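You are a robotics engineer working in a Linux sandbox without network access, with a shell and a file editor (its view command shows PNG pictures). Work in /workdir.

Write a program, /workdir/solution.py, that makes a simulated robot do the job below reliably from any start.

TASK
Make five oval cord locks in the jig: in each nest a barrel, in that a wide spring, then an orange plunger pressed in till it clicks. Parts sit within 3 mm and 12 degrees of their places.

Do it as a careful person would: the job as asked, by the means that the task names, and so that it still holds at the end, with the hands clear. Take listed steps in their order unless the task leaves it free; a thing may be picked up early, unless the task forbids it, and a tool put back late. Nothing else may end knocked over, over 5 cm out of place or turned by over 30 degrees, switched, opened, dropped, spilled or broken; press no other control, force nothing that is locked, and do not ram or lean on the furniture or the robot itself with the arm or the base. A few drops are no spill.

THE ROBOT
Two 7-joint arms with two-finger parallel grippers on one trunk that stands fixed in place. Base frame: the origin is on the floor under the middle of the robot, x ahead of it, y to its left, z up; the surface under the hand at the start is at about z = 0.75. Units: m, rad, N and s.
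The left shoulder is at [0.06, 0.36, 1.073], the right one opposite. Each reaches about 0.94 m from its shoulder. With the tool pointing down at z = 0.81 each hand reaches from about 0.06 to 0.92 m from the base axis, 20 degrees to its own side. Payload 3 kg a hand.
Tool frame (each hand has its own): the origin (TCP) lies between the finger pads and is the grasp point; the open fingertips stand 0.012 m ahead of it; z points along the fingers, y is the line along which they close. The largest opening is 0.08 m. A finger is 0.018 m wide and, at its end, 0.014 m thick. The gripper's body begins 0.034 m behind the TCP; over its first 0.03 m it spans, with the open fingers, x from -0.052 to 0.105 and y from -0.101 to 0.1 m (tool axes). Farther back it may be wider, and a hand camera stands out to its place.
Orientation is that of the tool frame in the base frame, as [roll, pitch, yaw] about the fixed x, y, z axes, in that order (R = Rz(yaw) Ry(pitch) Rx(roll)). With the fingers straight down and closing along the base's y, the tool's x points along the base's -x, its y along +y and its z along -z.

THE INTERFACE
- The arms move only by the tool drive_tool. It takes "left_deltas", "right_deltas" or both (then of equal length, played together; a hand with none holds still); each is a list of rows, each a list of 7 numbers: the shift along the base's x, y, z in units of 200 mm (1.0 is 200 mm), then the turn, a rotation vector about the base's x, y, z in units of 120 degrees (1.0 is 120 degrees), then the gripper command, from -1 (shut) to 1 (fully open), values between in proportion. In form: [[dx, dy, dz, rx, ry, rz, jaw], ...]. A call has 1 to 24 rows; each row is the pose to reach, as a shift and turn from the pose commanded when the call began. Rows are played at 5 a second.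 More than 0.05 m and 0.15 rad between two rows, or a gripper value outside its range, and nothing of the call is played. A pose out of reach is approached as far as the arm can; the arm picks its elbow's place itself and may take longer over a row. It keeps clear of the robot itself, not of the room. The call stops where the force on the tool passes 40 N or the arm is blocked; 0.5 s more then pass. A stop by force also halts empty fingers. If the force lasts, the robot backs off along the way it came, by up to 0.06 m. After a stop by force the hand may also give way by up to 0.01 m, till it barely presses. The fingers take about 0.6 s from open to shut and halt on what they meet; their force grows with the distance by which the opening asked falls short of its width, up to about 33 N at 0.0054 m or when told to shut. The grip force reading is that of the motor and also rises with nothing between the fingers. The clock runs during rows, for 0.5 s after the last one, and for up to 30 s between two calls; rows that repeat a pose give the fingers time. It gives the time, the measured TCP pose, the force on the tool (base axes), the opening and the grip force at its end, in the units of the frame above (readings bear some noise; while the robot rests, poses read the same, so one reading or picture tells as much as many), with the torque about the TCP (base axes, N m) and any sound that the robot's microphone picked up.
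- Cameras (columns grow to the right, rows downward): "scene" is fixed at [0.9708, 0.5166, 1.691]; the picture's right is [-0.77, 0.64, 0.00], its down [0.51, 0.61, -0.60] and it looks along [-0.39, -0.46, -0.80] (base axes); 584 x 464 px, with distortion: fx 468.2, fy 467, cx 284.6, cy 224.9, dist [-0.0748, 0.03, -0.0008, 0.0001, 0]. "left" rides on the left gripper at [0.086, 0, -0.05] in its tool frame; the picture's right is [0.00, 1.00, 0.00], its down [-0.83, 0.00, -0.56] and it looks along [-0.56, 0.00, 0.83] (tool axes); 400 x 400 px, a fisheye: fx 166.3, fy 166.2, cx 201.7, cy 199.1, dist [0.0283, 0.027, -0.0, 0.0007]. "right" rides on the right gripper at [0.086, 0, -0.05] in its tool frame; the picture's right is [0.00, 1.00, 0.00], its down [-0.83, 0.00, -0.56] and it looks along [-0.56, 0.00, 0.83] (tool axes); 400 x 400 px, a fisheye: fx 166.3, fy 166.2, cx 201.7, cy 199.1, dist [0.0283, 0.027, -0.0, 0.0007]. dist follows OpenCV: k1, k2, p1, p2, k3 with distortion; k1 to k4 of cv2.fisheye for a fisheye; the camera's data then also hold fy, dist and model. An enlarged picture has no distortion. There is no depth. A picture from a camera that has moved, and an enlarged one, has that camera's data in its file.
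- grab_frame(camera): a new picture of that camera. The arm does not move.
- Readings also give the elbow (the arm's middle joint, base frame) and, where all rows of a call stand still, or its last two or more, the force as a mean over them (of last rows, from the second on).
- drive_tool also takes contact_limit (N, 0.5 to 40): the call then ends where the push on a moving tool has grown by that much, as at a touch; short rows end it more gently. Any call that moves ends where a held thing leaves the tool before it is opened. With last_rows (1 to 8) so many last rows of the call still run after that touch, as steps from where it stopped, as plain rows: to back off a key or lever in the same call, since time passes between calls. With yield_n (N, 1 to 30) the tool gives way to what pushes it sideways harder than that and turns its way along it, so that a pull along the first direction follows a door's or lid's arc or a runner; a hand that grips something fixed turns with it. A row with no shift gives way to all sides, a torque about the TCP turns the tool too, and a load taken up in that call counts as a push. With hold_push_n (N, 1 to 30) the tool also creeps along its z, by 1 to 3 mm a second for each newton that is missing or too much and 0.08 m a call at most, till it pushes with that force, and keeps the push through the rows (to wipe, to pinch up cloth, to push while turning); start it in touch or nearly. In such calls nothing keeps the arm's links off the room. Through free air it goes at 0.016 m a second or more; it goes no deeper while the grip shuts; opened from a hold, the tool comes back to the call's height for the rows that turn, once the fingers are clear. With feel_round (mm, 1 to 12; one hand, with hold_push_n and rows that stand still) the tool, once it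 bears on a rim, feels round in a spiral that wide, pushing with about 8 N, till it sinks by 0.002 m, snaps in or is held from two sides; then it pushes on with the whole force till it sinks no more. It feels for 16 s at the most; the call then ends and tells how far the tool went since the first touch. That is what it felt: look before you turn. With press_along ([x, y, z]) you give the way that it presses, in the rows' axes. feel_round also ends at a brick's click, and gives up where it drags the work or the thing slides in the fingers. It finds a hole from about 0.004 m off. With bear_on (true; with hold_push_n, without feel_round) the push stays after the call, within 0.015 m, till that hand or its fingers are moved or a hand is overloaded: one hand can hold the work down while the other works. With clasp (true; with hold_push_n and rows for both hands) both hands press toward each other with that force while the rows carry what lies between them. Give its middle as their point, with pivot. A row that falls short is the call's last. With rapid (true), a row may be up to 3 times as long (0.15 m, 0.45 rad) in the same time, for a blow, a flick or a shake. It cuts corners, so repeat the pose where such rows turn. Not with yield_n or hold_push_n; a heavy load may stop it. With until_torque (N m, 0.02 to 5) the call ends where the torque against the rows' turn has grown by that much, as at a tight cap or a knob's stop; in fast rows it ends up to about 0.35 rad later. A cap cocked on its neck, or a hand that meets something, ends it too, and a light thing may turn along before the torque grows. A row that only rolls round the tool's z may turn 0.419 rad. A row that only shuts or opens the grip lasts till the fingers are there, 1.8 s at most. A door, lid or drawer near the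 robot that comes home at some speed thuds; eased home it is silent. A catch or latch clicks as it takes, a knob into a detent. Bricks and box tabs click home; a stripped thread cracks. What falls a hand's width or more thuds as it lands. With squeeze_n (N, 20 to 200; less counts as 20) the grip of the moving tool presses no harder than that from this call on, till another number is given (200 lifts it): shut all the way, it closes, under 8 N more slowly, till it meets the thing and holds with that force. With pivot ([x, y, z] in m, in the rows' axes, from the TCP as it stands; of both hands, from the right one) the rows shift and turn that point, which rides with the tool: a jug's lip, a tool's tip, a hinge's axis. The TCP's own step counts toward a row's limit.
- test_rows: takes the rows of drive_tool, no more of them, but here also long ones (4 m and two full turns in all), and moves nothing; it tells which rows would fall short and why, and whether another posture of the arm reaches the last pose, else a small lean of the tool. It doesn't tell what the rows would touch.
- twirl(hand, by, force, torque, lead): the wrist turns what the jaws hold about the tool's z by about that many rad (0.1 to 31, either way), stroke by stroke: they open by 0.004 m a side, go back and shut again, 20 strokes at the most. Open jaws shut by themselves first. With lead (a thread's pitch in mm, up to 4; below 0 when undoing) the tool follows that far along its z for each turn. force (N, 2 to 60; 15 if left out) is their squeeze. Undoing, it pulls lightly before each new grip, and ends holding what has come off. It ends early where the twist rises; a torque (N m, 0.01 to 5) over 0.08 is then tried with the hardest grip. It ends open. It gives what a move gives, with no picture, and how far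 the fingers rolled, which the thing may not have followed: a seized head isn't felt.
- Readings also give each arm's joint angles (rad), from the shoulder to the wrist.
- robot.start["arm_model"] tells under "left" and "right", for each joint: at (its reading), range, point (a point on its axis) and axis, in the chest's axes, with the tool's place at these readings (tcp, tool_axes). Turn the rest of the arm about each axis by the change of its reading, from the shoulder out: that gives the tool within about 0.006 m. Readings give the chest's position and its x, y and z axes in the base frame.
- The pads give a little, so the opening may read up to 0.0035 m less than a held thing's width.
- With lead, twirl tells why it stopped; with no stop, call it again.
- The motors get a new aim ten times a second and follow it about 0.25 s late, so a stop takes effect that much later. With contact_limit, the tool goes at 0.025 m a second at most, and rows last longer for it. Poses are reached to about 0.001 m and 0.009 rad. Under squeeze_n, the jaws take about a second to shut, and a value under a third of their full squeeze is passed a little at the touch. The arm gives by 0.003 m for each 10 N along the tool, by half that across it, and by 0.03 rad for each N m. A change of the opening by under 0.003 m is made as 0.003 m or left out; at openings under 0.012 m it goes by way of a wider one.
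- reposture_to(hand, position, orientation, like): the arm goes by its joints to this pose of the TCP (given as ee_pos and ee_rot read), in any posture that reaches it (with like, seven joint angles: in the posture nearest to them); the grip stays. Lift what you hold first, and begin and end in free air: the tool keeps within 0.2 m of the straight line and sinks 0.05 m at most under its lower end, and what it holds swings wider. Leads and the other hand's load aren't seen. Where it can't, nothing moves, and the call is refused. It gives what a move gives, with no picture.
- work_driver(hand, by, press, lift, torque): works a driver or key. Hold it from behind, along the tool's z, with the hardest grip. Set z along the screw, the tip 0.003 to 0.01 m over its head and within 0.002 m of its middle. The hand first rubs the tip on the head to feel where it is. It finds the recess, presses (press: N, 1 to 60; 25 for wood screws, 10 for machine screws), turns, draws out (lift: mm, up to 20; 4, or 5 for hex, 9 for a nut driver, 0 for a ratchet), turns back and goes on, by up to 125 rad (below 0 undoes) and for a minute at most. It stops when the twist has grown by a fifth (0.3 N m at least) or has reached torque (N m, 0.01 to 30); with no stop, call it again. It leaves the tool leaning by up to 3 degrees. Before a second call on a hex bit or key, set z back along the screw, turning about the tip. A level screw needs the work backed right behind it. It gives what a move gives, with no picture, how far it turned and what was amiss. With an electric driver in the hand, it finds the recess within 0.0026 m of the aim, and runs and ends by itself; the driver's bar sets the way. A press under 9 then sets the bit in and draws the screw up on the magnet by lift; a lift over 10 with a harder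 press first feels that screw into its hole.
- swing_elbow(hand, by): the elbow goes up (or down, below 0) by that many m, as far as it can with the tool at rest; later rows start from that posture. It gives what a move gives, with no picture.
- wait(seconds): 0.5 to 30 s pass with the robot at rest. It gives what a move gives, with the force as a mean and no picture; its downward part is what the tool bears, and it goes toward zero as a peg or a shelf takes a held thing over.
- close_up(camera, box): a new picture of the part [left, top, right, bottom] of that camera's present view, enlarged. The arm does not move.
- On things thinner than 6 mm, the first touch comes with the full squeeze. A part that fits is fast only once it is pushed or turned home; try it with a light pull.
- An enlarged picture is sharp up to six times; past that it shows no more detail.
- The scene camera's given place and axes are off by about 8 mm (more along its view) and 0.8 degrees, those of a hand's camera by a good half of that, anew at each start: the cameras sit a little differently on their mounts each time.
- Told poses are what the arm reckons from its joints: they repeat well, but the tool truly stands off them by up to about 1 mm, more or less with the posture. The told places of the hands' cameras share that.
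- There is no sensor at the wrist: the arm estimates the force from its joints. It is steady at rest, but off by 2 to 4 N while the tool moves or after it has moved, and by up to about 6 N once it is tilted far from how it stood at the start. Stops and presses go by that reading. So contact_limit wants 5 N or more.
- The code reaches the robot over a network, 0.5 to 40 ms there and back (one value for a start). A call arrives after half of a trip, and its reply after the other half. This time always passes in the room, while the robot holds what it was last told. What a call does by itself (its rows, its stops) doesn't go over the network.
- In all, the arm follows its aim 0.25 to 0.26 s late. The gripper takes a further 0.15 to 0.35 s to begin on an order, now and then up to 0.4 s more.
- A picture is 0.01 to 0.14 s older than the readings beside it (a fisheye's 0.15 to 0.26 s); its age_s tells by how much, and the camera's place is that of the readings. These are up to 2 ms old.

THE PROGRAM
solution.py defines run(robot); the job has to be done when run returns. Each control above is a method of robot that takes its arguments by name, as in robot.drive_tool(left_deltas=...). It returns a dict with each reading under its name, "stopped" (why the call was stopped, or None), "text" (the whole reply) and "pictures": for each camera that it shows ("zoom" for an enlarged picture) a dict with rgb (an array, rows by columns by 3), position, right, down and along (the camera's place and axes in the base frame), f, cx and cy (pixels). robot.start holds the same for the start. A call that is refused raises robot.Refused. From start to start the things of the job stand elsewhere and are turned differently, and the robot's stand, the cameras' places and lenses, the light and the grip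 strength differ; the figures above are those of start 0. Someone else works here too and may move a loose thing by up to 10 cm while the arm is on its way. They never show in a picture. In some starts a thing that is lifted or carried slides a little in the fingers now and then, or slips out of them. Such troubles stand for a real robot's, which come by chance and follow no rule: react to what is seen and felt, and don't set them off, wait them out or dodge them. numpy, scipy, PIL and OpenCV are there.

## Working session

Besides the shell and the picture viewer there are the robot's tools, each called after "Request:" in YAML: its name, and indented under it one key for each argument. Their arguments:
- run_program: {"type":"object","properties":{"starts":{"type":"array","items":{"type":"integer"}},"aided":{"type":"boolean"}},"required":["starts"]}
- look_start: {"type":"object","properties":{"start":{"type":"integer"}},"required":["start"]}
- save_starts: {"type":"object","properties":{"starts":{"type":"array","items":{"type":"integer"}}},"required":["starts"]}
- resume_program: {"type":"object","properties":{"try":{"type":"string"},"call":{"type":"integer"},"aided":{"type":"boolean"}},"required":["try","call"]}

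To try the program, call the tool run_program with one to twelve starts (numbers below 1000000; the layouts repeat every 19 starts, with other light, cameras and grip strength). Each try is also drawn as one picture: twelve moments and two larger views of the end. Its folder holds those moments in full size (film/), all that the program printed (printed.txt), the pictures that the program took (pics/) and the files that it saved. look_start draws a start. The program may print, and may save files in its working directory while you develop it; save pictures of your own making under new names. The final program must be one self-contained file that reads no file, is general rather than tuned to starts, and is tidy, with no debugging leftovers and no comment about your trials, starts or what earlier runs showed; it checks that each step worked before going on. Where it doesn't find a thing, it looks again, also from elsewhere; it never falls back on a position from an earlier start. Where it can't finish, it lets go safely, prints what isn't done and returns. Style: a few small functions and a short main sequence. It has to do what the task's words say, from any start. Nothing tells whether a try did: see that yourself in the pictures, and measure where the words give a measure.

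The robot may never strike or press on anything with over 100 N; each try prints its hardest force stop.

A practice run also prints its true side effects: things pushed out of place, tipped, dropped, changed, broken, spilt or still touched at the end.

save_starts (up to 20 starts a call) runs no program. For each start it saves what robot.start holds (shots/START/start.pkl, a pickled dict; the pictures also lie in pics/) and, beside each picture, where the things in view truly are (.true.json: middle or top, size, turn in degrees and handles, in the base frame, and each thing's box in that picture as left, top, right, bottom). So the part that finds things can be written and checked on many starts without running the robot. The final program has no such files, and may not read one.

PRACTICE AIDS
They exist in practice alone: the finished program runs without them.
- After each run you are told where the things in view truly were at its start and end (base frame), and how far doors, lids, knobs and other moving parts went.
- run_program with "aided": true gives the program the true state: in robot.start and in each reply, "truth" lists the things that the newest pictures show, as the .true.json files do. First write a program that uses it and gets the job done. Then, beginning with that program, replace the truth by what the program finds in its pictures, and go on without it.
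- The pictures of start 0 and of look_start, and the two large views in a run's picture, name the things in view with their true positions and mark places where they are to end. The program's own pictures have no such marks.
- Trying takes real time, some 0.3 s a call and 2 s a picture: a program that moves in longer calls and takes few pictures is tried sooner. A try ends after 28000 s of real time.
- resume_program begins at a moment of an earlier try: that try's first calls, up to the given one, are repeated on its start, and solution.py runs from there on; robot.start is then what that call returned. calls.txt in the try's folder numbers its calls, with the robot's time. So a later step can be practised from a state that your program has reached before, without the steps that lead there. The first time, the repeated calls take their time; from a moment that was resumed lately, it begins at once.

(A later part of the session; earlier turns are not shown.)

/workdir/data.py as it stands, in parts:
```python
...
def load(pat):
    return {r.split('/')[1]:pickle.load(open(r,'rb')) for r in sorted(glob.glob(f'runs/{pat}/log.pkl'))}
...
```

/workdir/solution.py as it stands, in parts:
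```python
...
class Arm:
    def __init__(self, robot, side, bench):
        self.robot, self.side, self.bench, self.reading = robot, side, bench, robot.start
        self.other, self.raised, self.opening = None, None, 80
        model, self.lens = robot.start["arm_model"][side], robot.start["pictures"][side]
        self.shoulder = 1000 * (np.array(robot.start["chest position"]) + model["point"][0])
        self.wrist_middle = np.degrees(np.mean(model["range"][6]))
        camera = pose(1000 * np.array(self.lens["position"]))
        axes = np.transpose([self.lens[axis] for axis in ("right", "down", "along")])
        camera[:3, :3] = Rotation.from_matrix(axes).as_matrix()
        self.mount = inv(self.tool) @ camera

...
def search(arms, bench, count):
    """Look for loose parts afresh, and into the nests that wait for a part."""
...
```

View /workdir/pics/a.png

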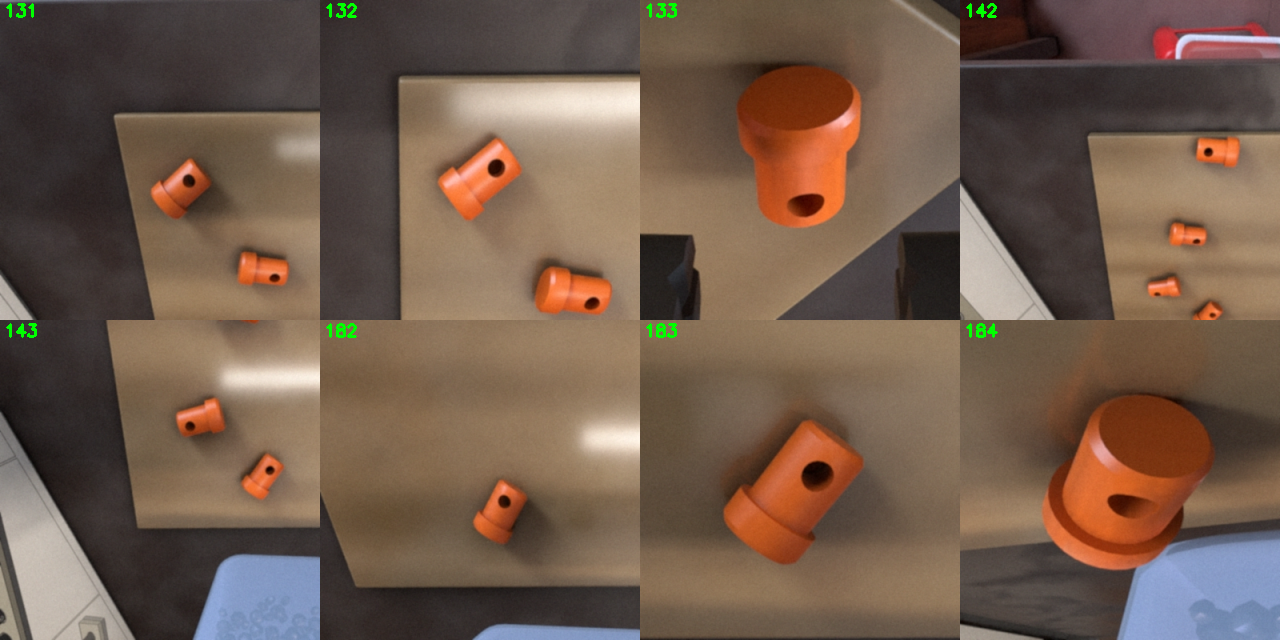

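Request:
resume_program:
  try: "029_start76"
  call: 634
  aided: false

```text
start 76: the program ran to its end; ended at 1378 s after 0 calls; force stops 0; side effects: lk plunger2 on the floor; picture: runs/030_start76/film.png
truly, at the start (base frame, m): oval barrel middle [0.656, 0.218, 0.775], turned 25.0 degrees; wide spring middle [0.724, 0.228, 0.766], turned -26.0 degrees; oval barrel middle [0.533, 0.02, 0.773], turned -158.0 degrees; wide spring middle [0.576, 0.06, 0.766], turned 131.0 degrees; oval barrel middle [0.58, 0.22, 0.775], turned -50.0 degrees; wide spring middle [0.585, 0.337, 0.766], turned -128.0 degrees; oval barrel middle [0.599, 0.282, 0.775], turned -89.0 degrees; wide spring middle [0.655, 0.254, 0.768], turned -150.0 degrees; oval barrel middle [0.48, -0.122, 0.76], turned 81.0 degrees; wide spring middle [0.528, 0.113, 0.766], turned -102.0 degrees; oval plunger middle [0.592, -0.216, 0.766], turned -11.0 degrees; oval plunger middle [0.544, -0.259, 0.766], turned 39.0 degrees; oval plunger middle [0.692, -0.193, 0.766], turned 57.0 degrees; oval plunger middle [0.498, -0.262, 0.759], turned -16.0 degrees; oval plunger middle [0.653, -0.237, 0.766], turned -164.0 degrees; cord lock board middle [0.625, 0.03, 0.759], turned -90.0 degrees
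truly, at the end (base frame, m): oval barrel middle [0.685, 0.077, 0.785], turned -90.0 degrees; oval barrel middle [0.685, 0.031, 0.785], turned 90.0 degrees; wide spring middle [0.685, -0.062, 0.781], turned 38.0 degrees; oval barrel middle [0.686, 0.121, 0.785], turned -90.0 degrees; wide spring middle [0.686, 0.121, 0.781], turned 105.0 degrees; oval barrel middle [0.685, -0.015, 0.785], turned -89.0 degrees; wide spring middle [0.686, 0.031, 0.781], turned 100.0 degrees; oval barrel middle [0.685, -0.061, 0.785], turned -90.0 degrees; wide spring middle [0.685, -0.015, 0.781], turned 170.0 degrees; oval plunger middle [0.685, 0.031, 0.803], turned 89.0 degrees; oval plunger middle [0.685, 0.077, 0.803], turned -90.0 degrees; oval plunger middle [0.496, 0.01, 0.76], turned 138.0 degrees; oval plunger middle [0.685, -0.061, 0.803], turned 89.0 degrees; oval plunger middle [0.685, -0.015, 0.803], turned 89.0 degrees; cord lock board middle [0.625, 0.03, 0.759], turned -90.0 degrees; nest jig middle [0.685, 0.03, 0.77], turned -90.0 degrees
truly, parts that move: tall cupboard left door turns from 0 (shut) to 100 (open) degrees: 0 at the start, 0 to 0 on the way, 0 at the end
{'time_s': 1378.5, 'stopped': 'stopped in row 21 (right hand): the held thing left the tool; the commanded pose is now the measured one', 'heard': None, 'right_ee_pos': [0.5712, -0.0373, 0.8259], 'right_ee_rot': [-3.136, 0.608, -1.447], 'right_grip_width': 0.0, 'right_grip_force': 30.4, 'right_contact_force': [0.0, 1.0, 0.3]}
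```

```bash
cd /workdir && cp solution_v5.py solution.py && echo restored
```

```text
restored
```

```bash
cd /workdir && cmp solution.py runs/029_start76/solution.py && cmp solution.py runs/028_start58/solution.py && echo "solution.py is the tried file" && python3 - <<'E'
import glob,re,json,cv2,numpy as np
jigs={68:(735,-119),69:(785,-70),70:(785,-20),71:(735,30),72:(786,-70),92:(636,80),74:(735,30),75:(685,-20),67:(685,-70)}
cols=[]
for s,(x,y) in jigs.items():
    run=glob.glob(f'runs/02[89]_start{s}')[0]
    fs=sorted(glob.glob(run+'/pics/*zoom.json'),key=lambda f:int(re.search(r'(\d+)_zoom',f).group(1)))
    ds=[(f,json.load(open(f))) for f in fs]
    col=[]
    for k in range(-2,3):
        c=[f for f,d in ds if d['f']>800 and 1.005<d['position'][2]<1.04 and abs(d['position'][1]*1000-y-46*k)<16 and -135<d['position'][0]*1000-x<-75]
        im=np.zeros((150,150,3),np.uint8)
        if c:
            im=cv2.imread(c[-1][:-4]+'png');h=im.shape[0];q=int(h*.3);im=cv2.resize(im[q:h-q,q:h-q],(150,150),interpolation=cv2.INTER_CUBIC)
            im=np.uint8(255*(im/255.)**.6)
        cv2.putText(im,f'{s}/{k+3}',(2,12),0,.4,(0,160,0),1);col.append(im)
    cols.append(np.vstack(col))
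cv2.imwrite('pics/springs.png',np.hstack(cols))
E
cat runs/028_start*/printed.txt runs/029_start*/printed.txt | sed -E 's/row [0-9]+/row N/; s/(left|right) hand/hand/g' | sort | uniq -c; grep -l "left the tool" runs/02[89]_start*/printed.txt
```

```text
solution.py is the tried file
     18 All five cord locks are made.
      1 Looking again: no grip on the plunger is free.
      9 Looking again: no plunger is in sight.
      1 Looking again: the barrel does not sit where it was put.
      1 Looking again: the barrel is not where it was seen.
      1 Looking again: the hand did not arrive (it fell short).
      1 Looking again: the hand did not arrive (out of reach).
      8 Looking again: the hand did not arrive (stopped in row N (hand): the held thing left the tool; the commanded pose is now the measured one).
      1 Looking again: the spring has moved.
      2 Looking again: the spring is not where it was seen.
      1 Not done: nest 5 lacks its plunger
runs/028_start59/printed.txt
runs/028_start61/printed.txt
runs/028_start67/printed.txt
runs/029_start76/printed.txt
runs/029_start92/printed.txt
```

View /workdir/pics/springs.png

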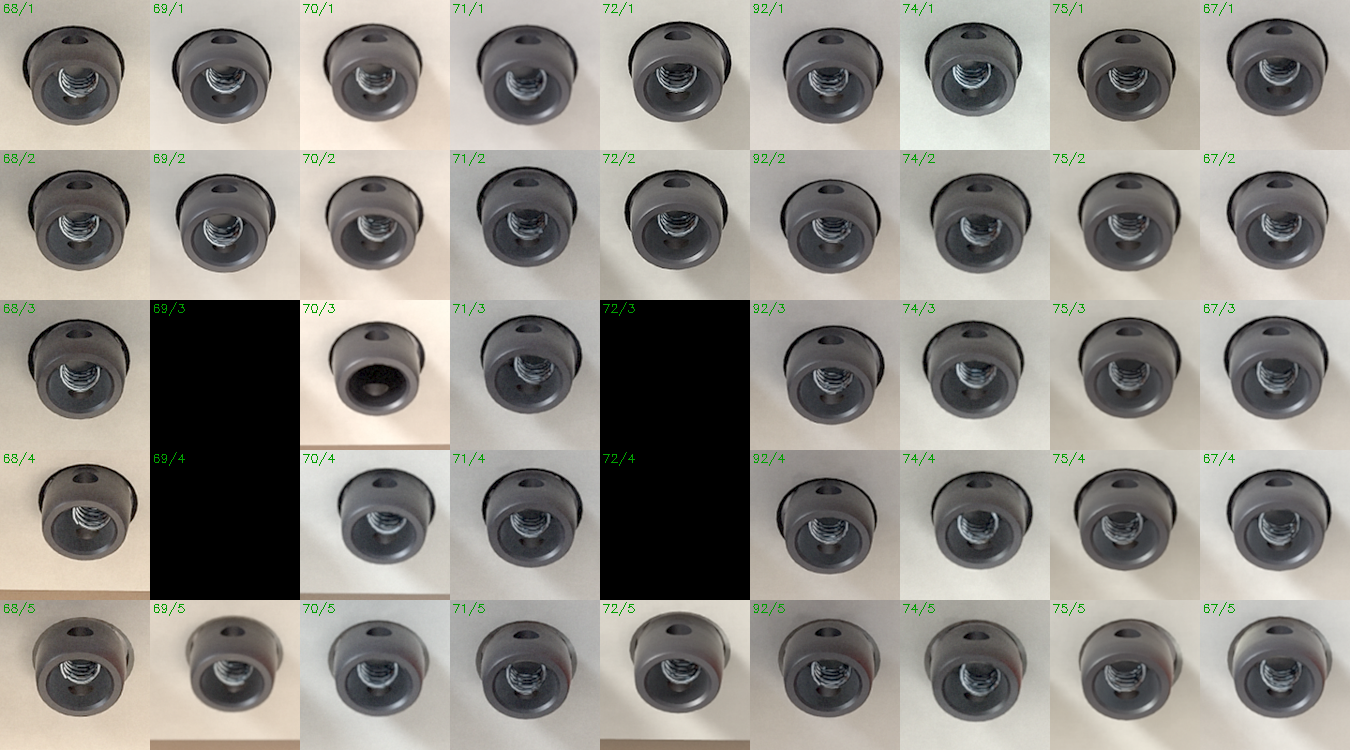

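```bash
cd /workdir && python3 - <<'E'
import glob,re,json,cv2,numpy as np
ims=[]
for s,n,(x,y) in [(70,3,(785,-21)),(69,3,(786,-70)),(69,4,(785,-24)),(72,3,(786,-70)),(72,4,(786,-24))]:
    fs=sorted(glob.glob(f'runs/029_start{s}/pics/*zoom.json'),key=lambda f:int(re.search(r'(\d+)_zoom',f).group(1)))
    for f in fs:
        d=json.load(open(f))
        if d['f']<750 or d['position'][2]<0.99: continue
        v=np.array([x,y,799])/1000-d['position'];z=v@d['along']
        u,w=d['cx']+d['f']*(v@d['right'])/z,d['cy']+d['f']*(v@d['down'])/z
        im=cv2.imread(f[:-4]+'png');h=im.shape[0]
        if np.hypot(u-h/2,w-h/2)>50: continue
        q=int(h*.28);im=cv2.resize(im[q:h-q,q:h-q],(200,200),interpolation=cv2.INTER_CUBIC);im=np.uint8(255*(im/255.)**.6)
        k=re.search(r'(\d+)_zoom',f).group(1)
        cv2.putText(im,f'{s}/{n} pic {k}',(2,14),0,.5,(0,160,0),1);ims.append(im);print(s,n,k,d['position'])
cv2.imwrite('pics/springs2.png',np.hstack(ims))
E
```

```text
70 3 421 [0.6724, -0.0346, 1.0198]
70 3 450 [0.6563, 0.0021, 1.0207]
69 3 395 [0.6381, -0.0344, 1.0214]
69 4 371 [0.654, -0.0008, 1.0214]
72 3 335 [0.6405, -0.0357, 1.0208]
72 4 309 [0.6561, -0.0015, 1.0214]
```

View /workdir/pics/springs2.png

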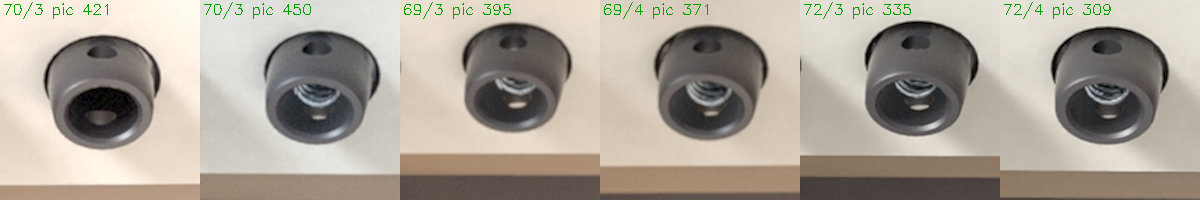

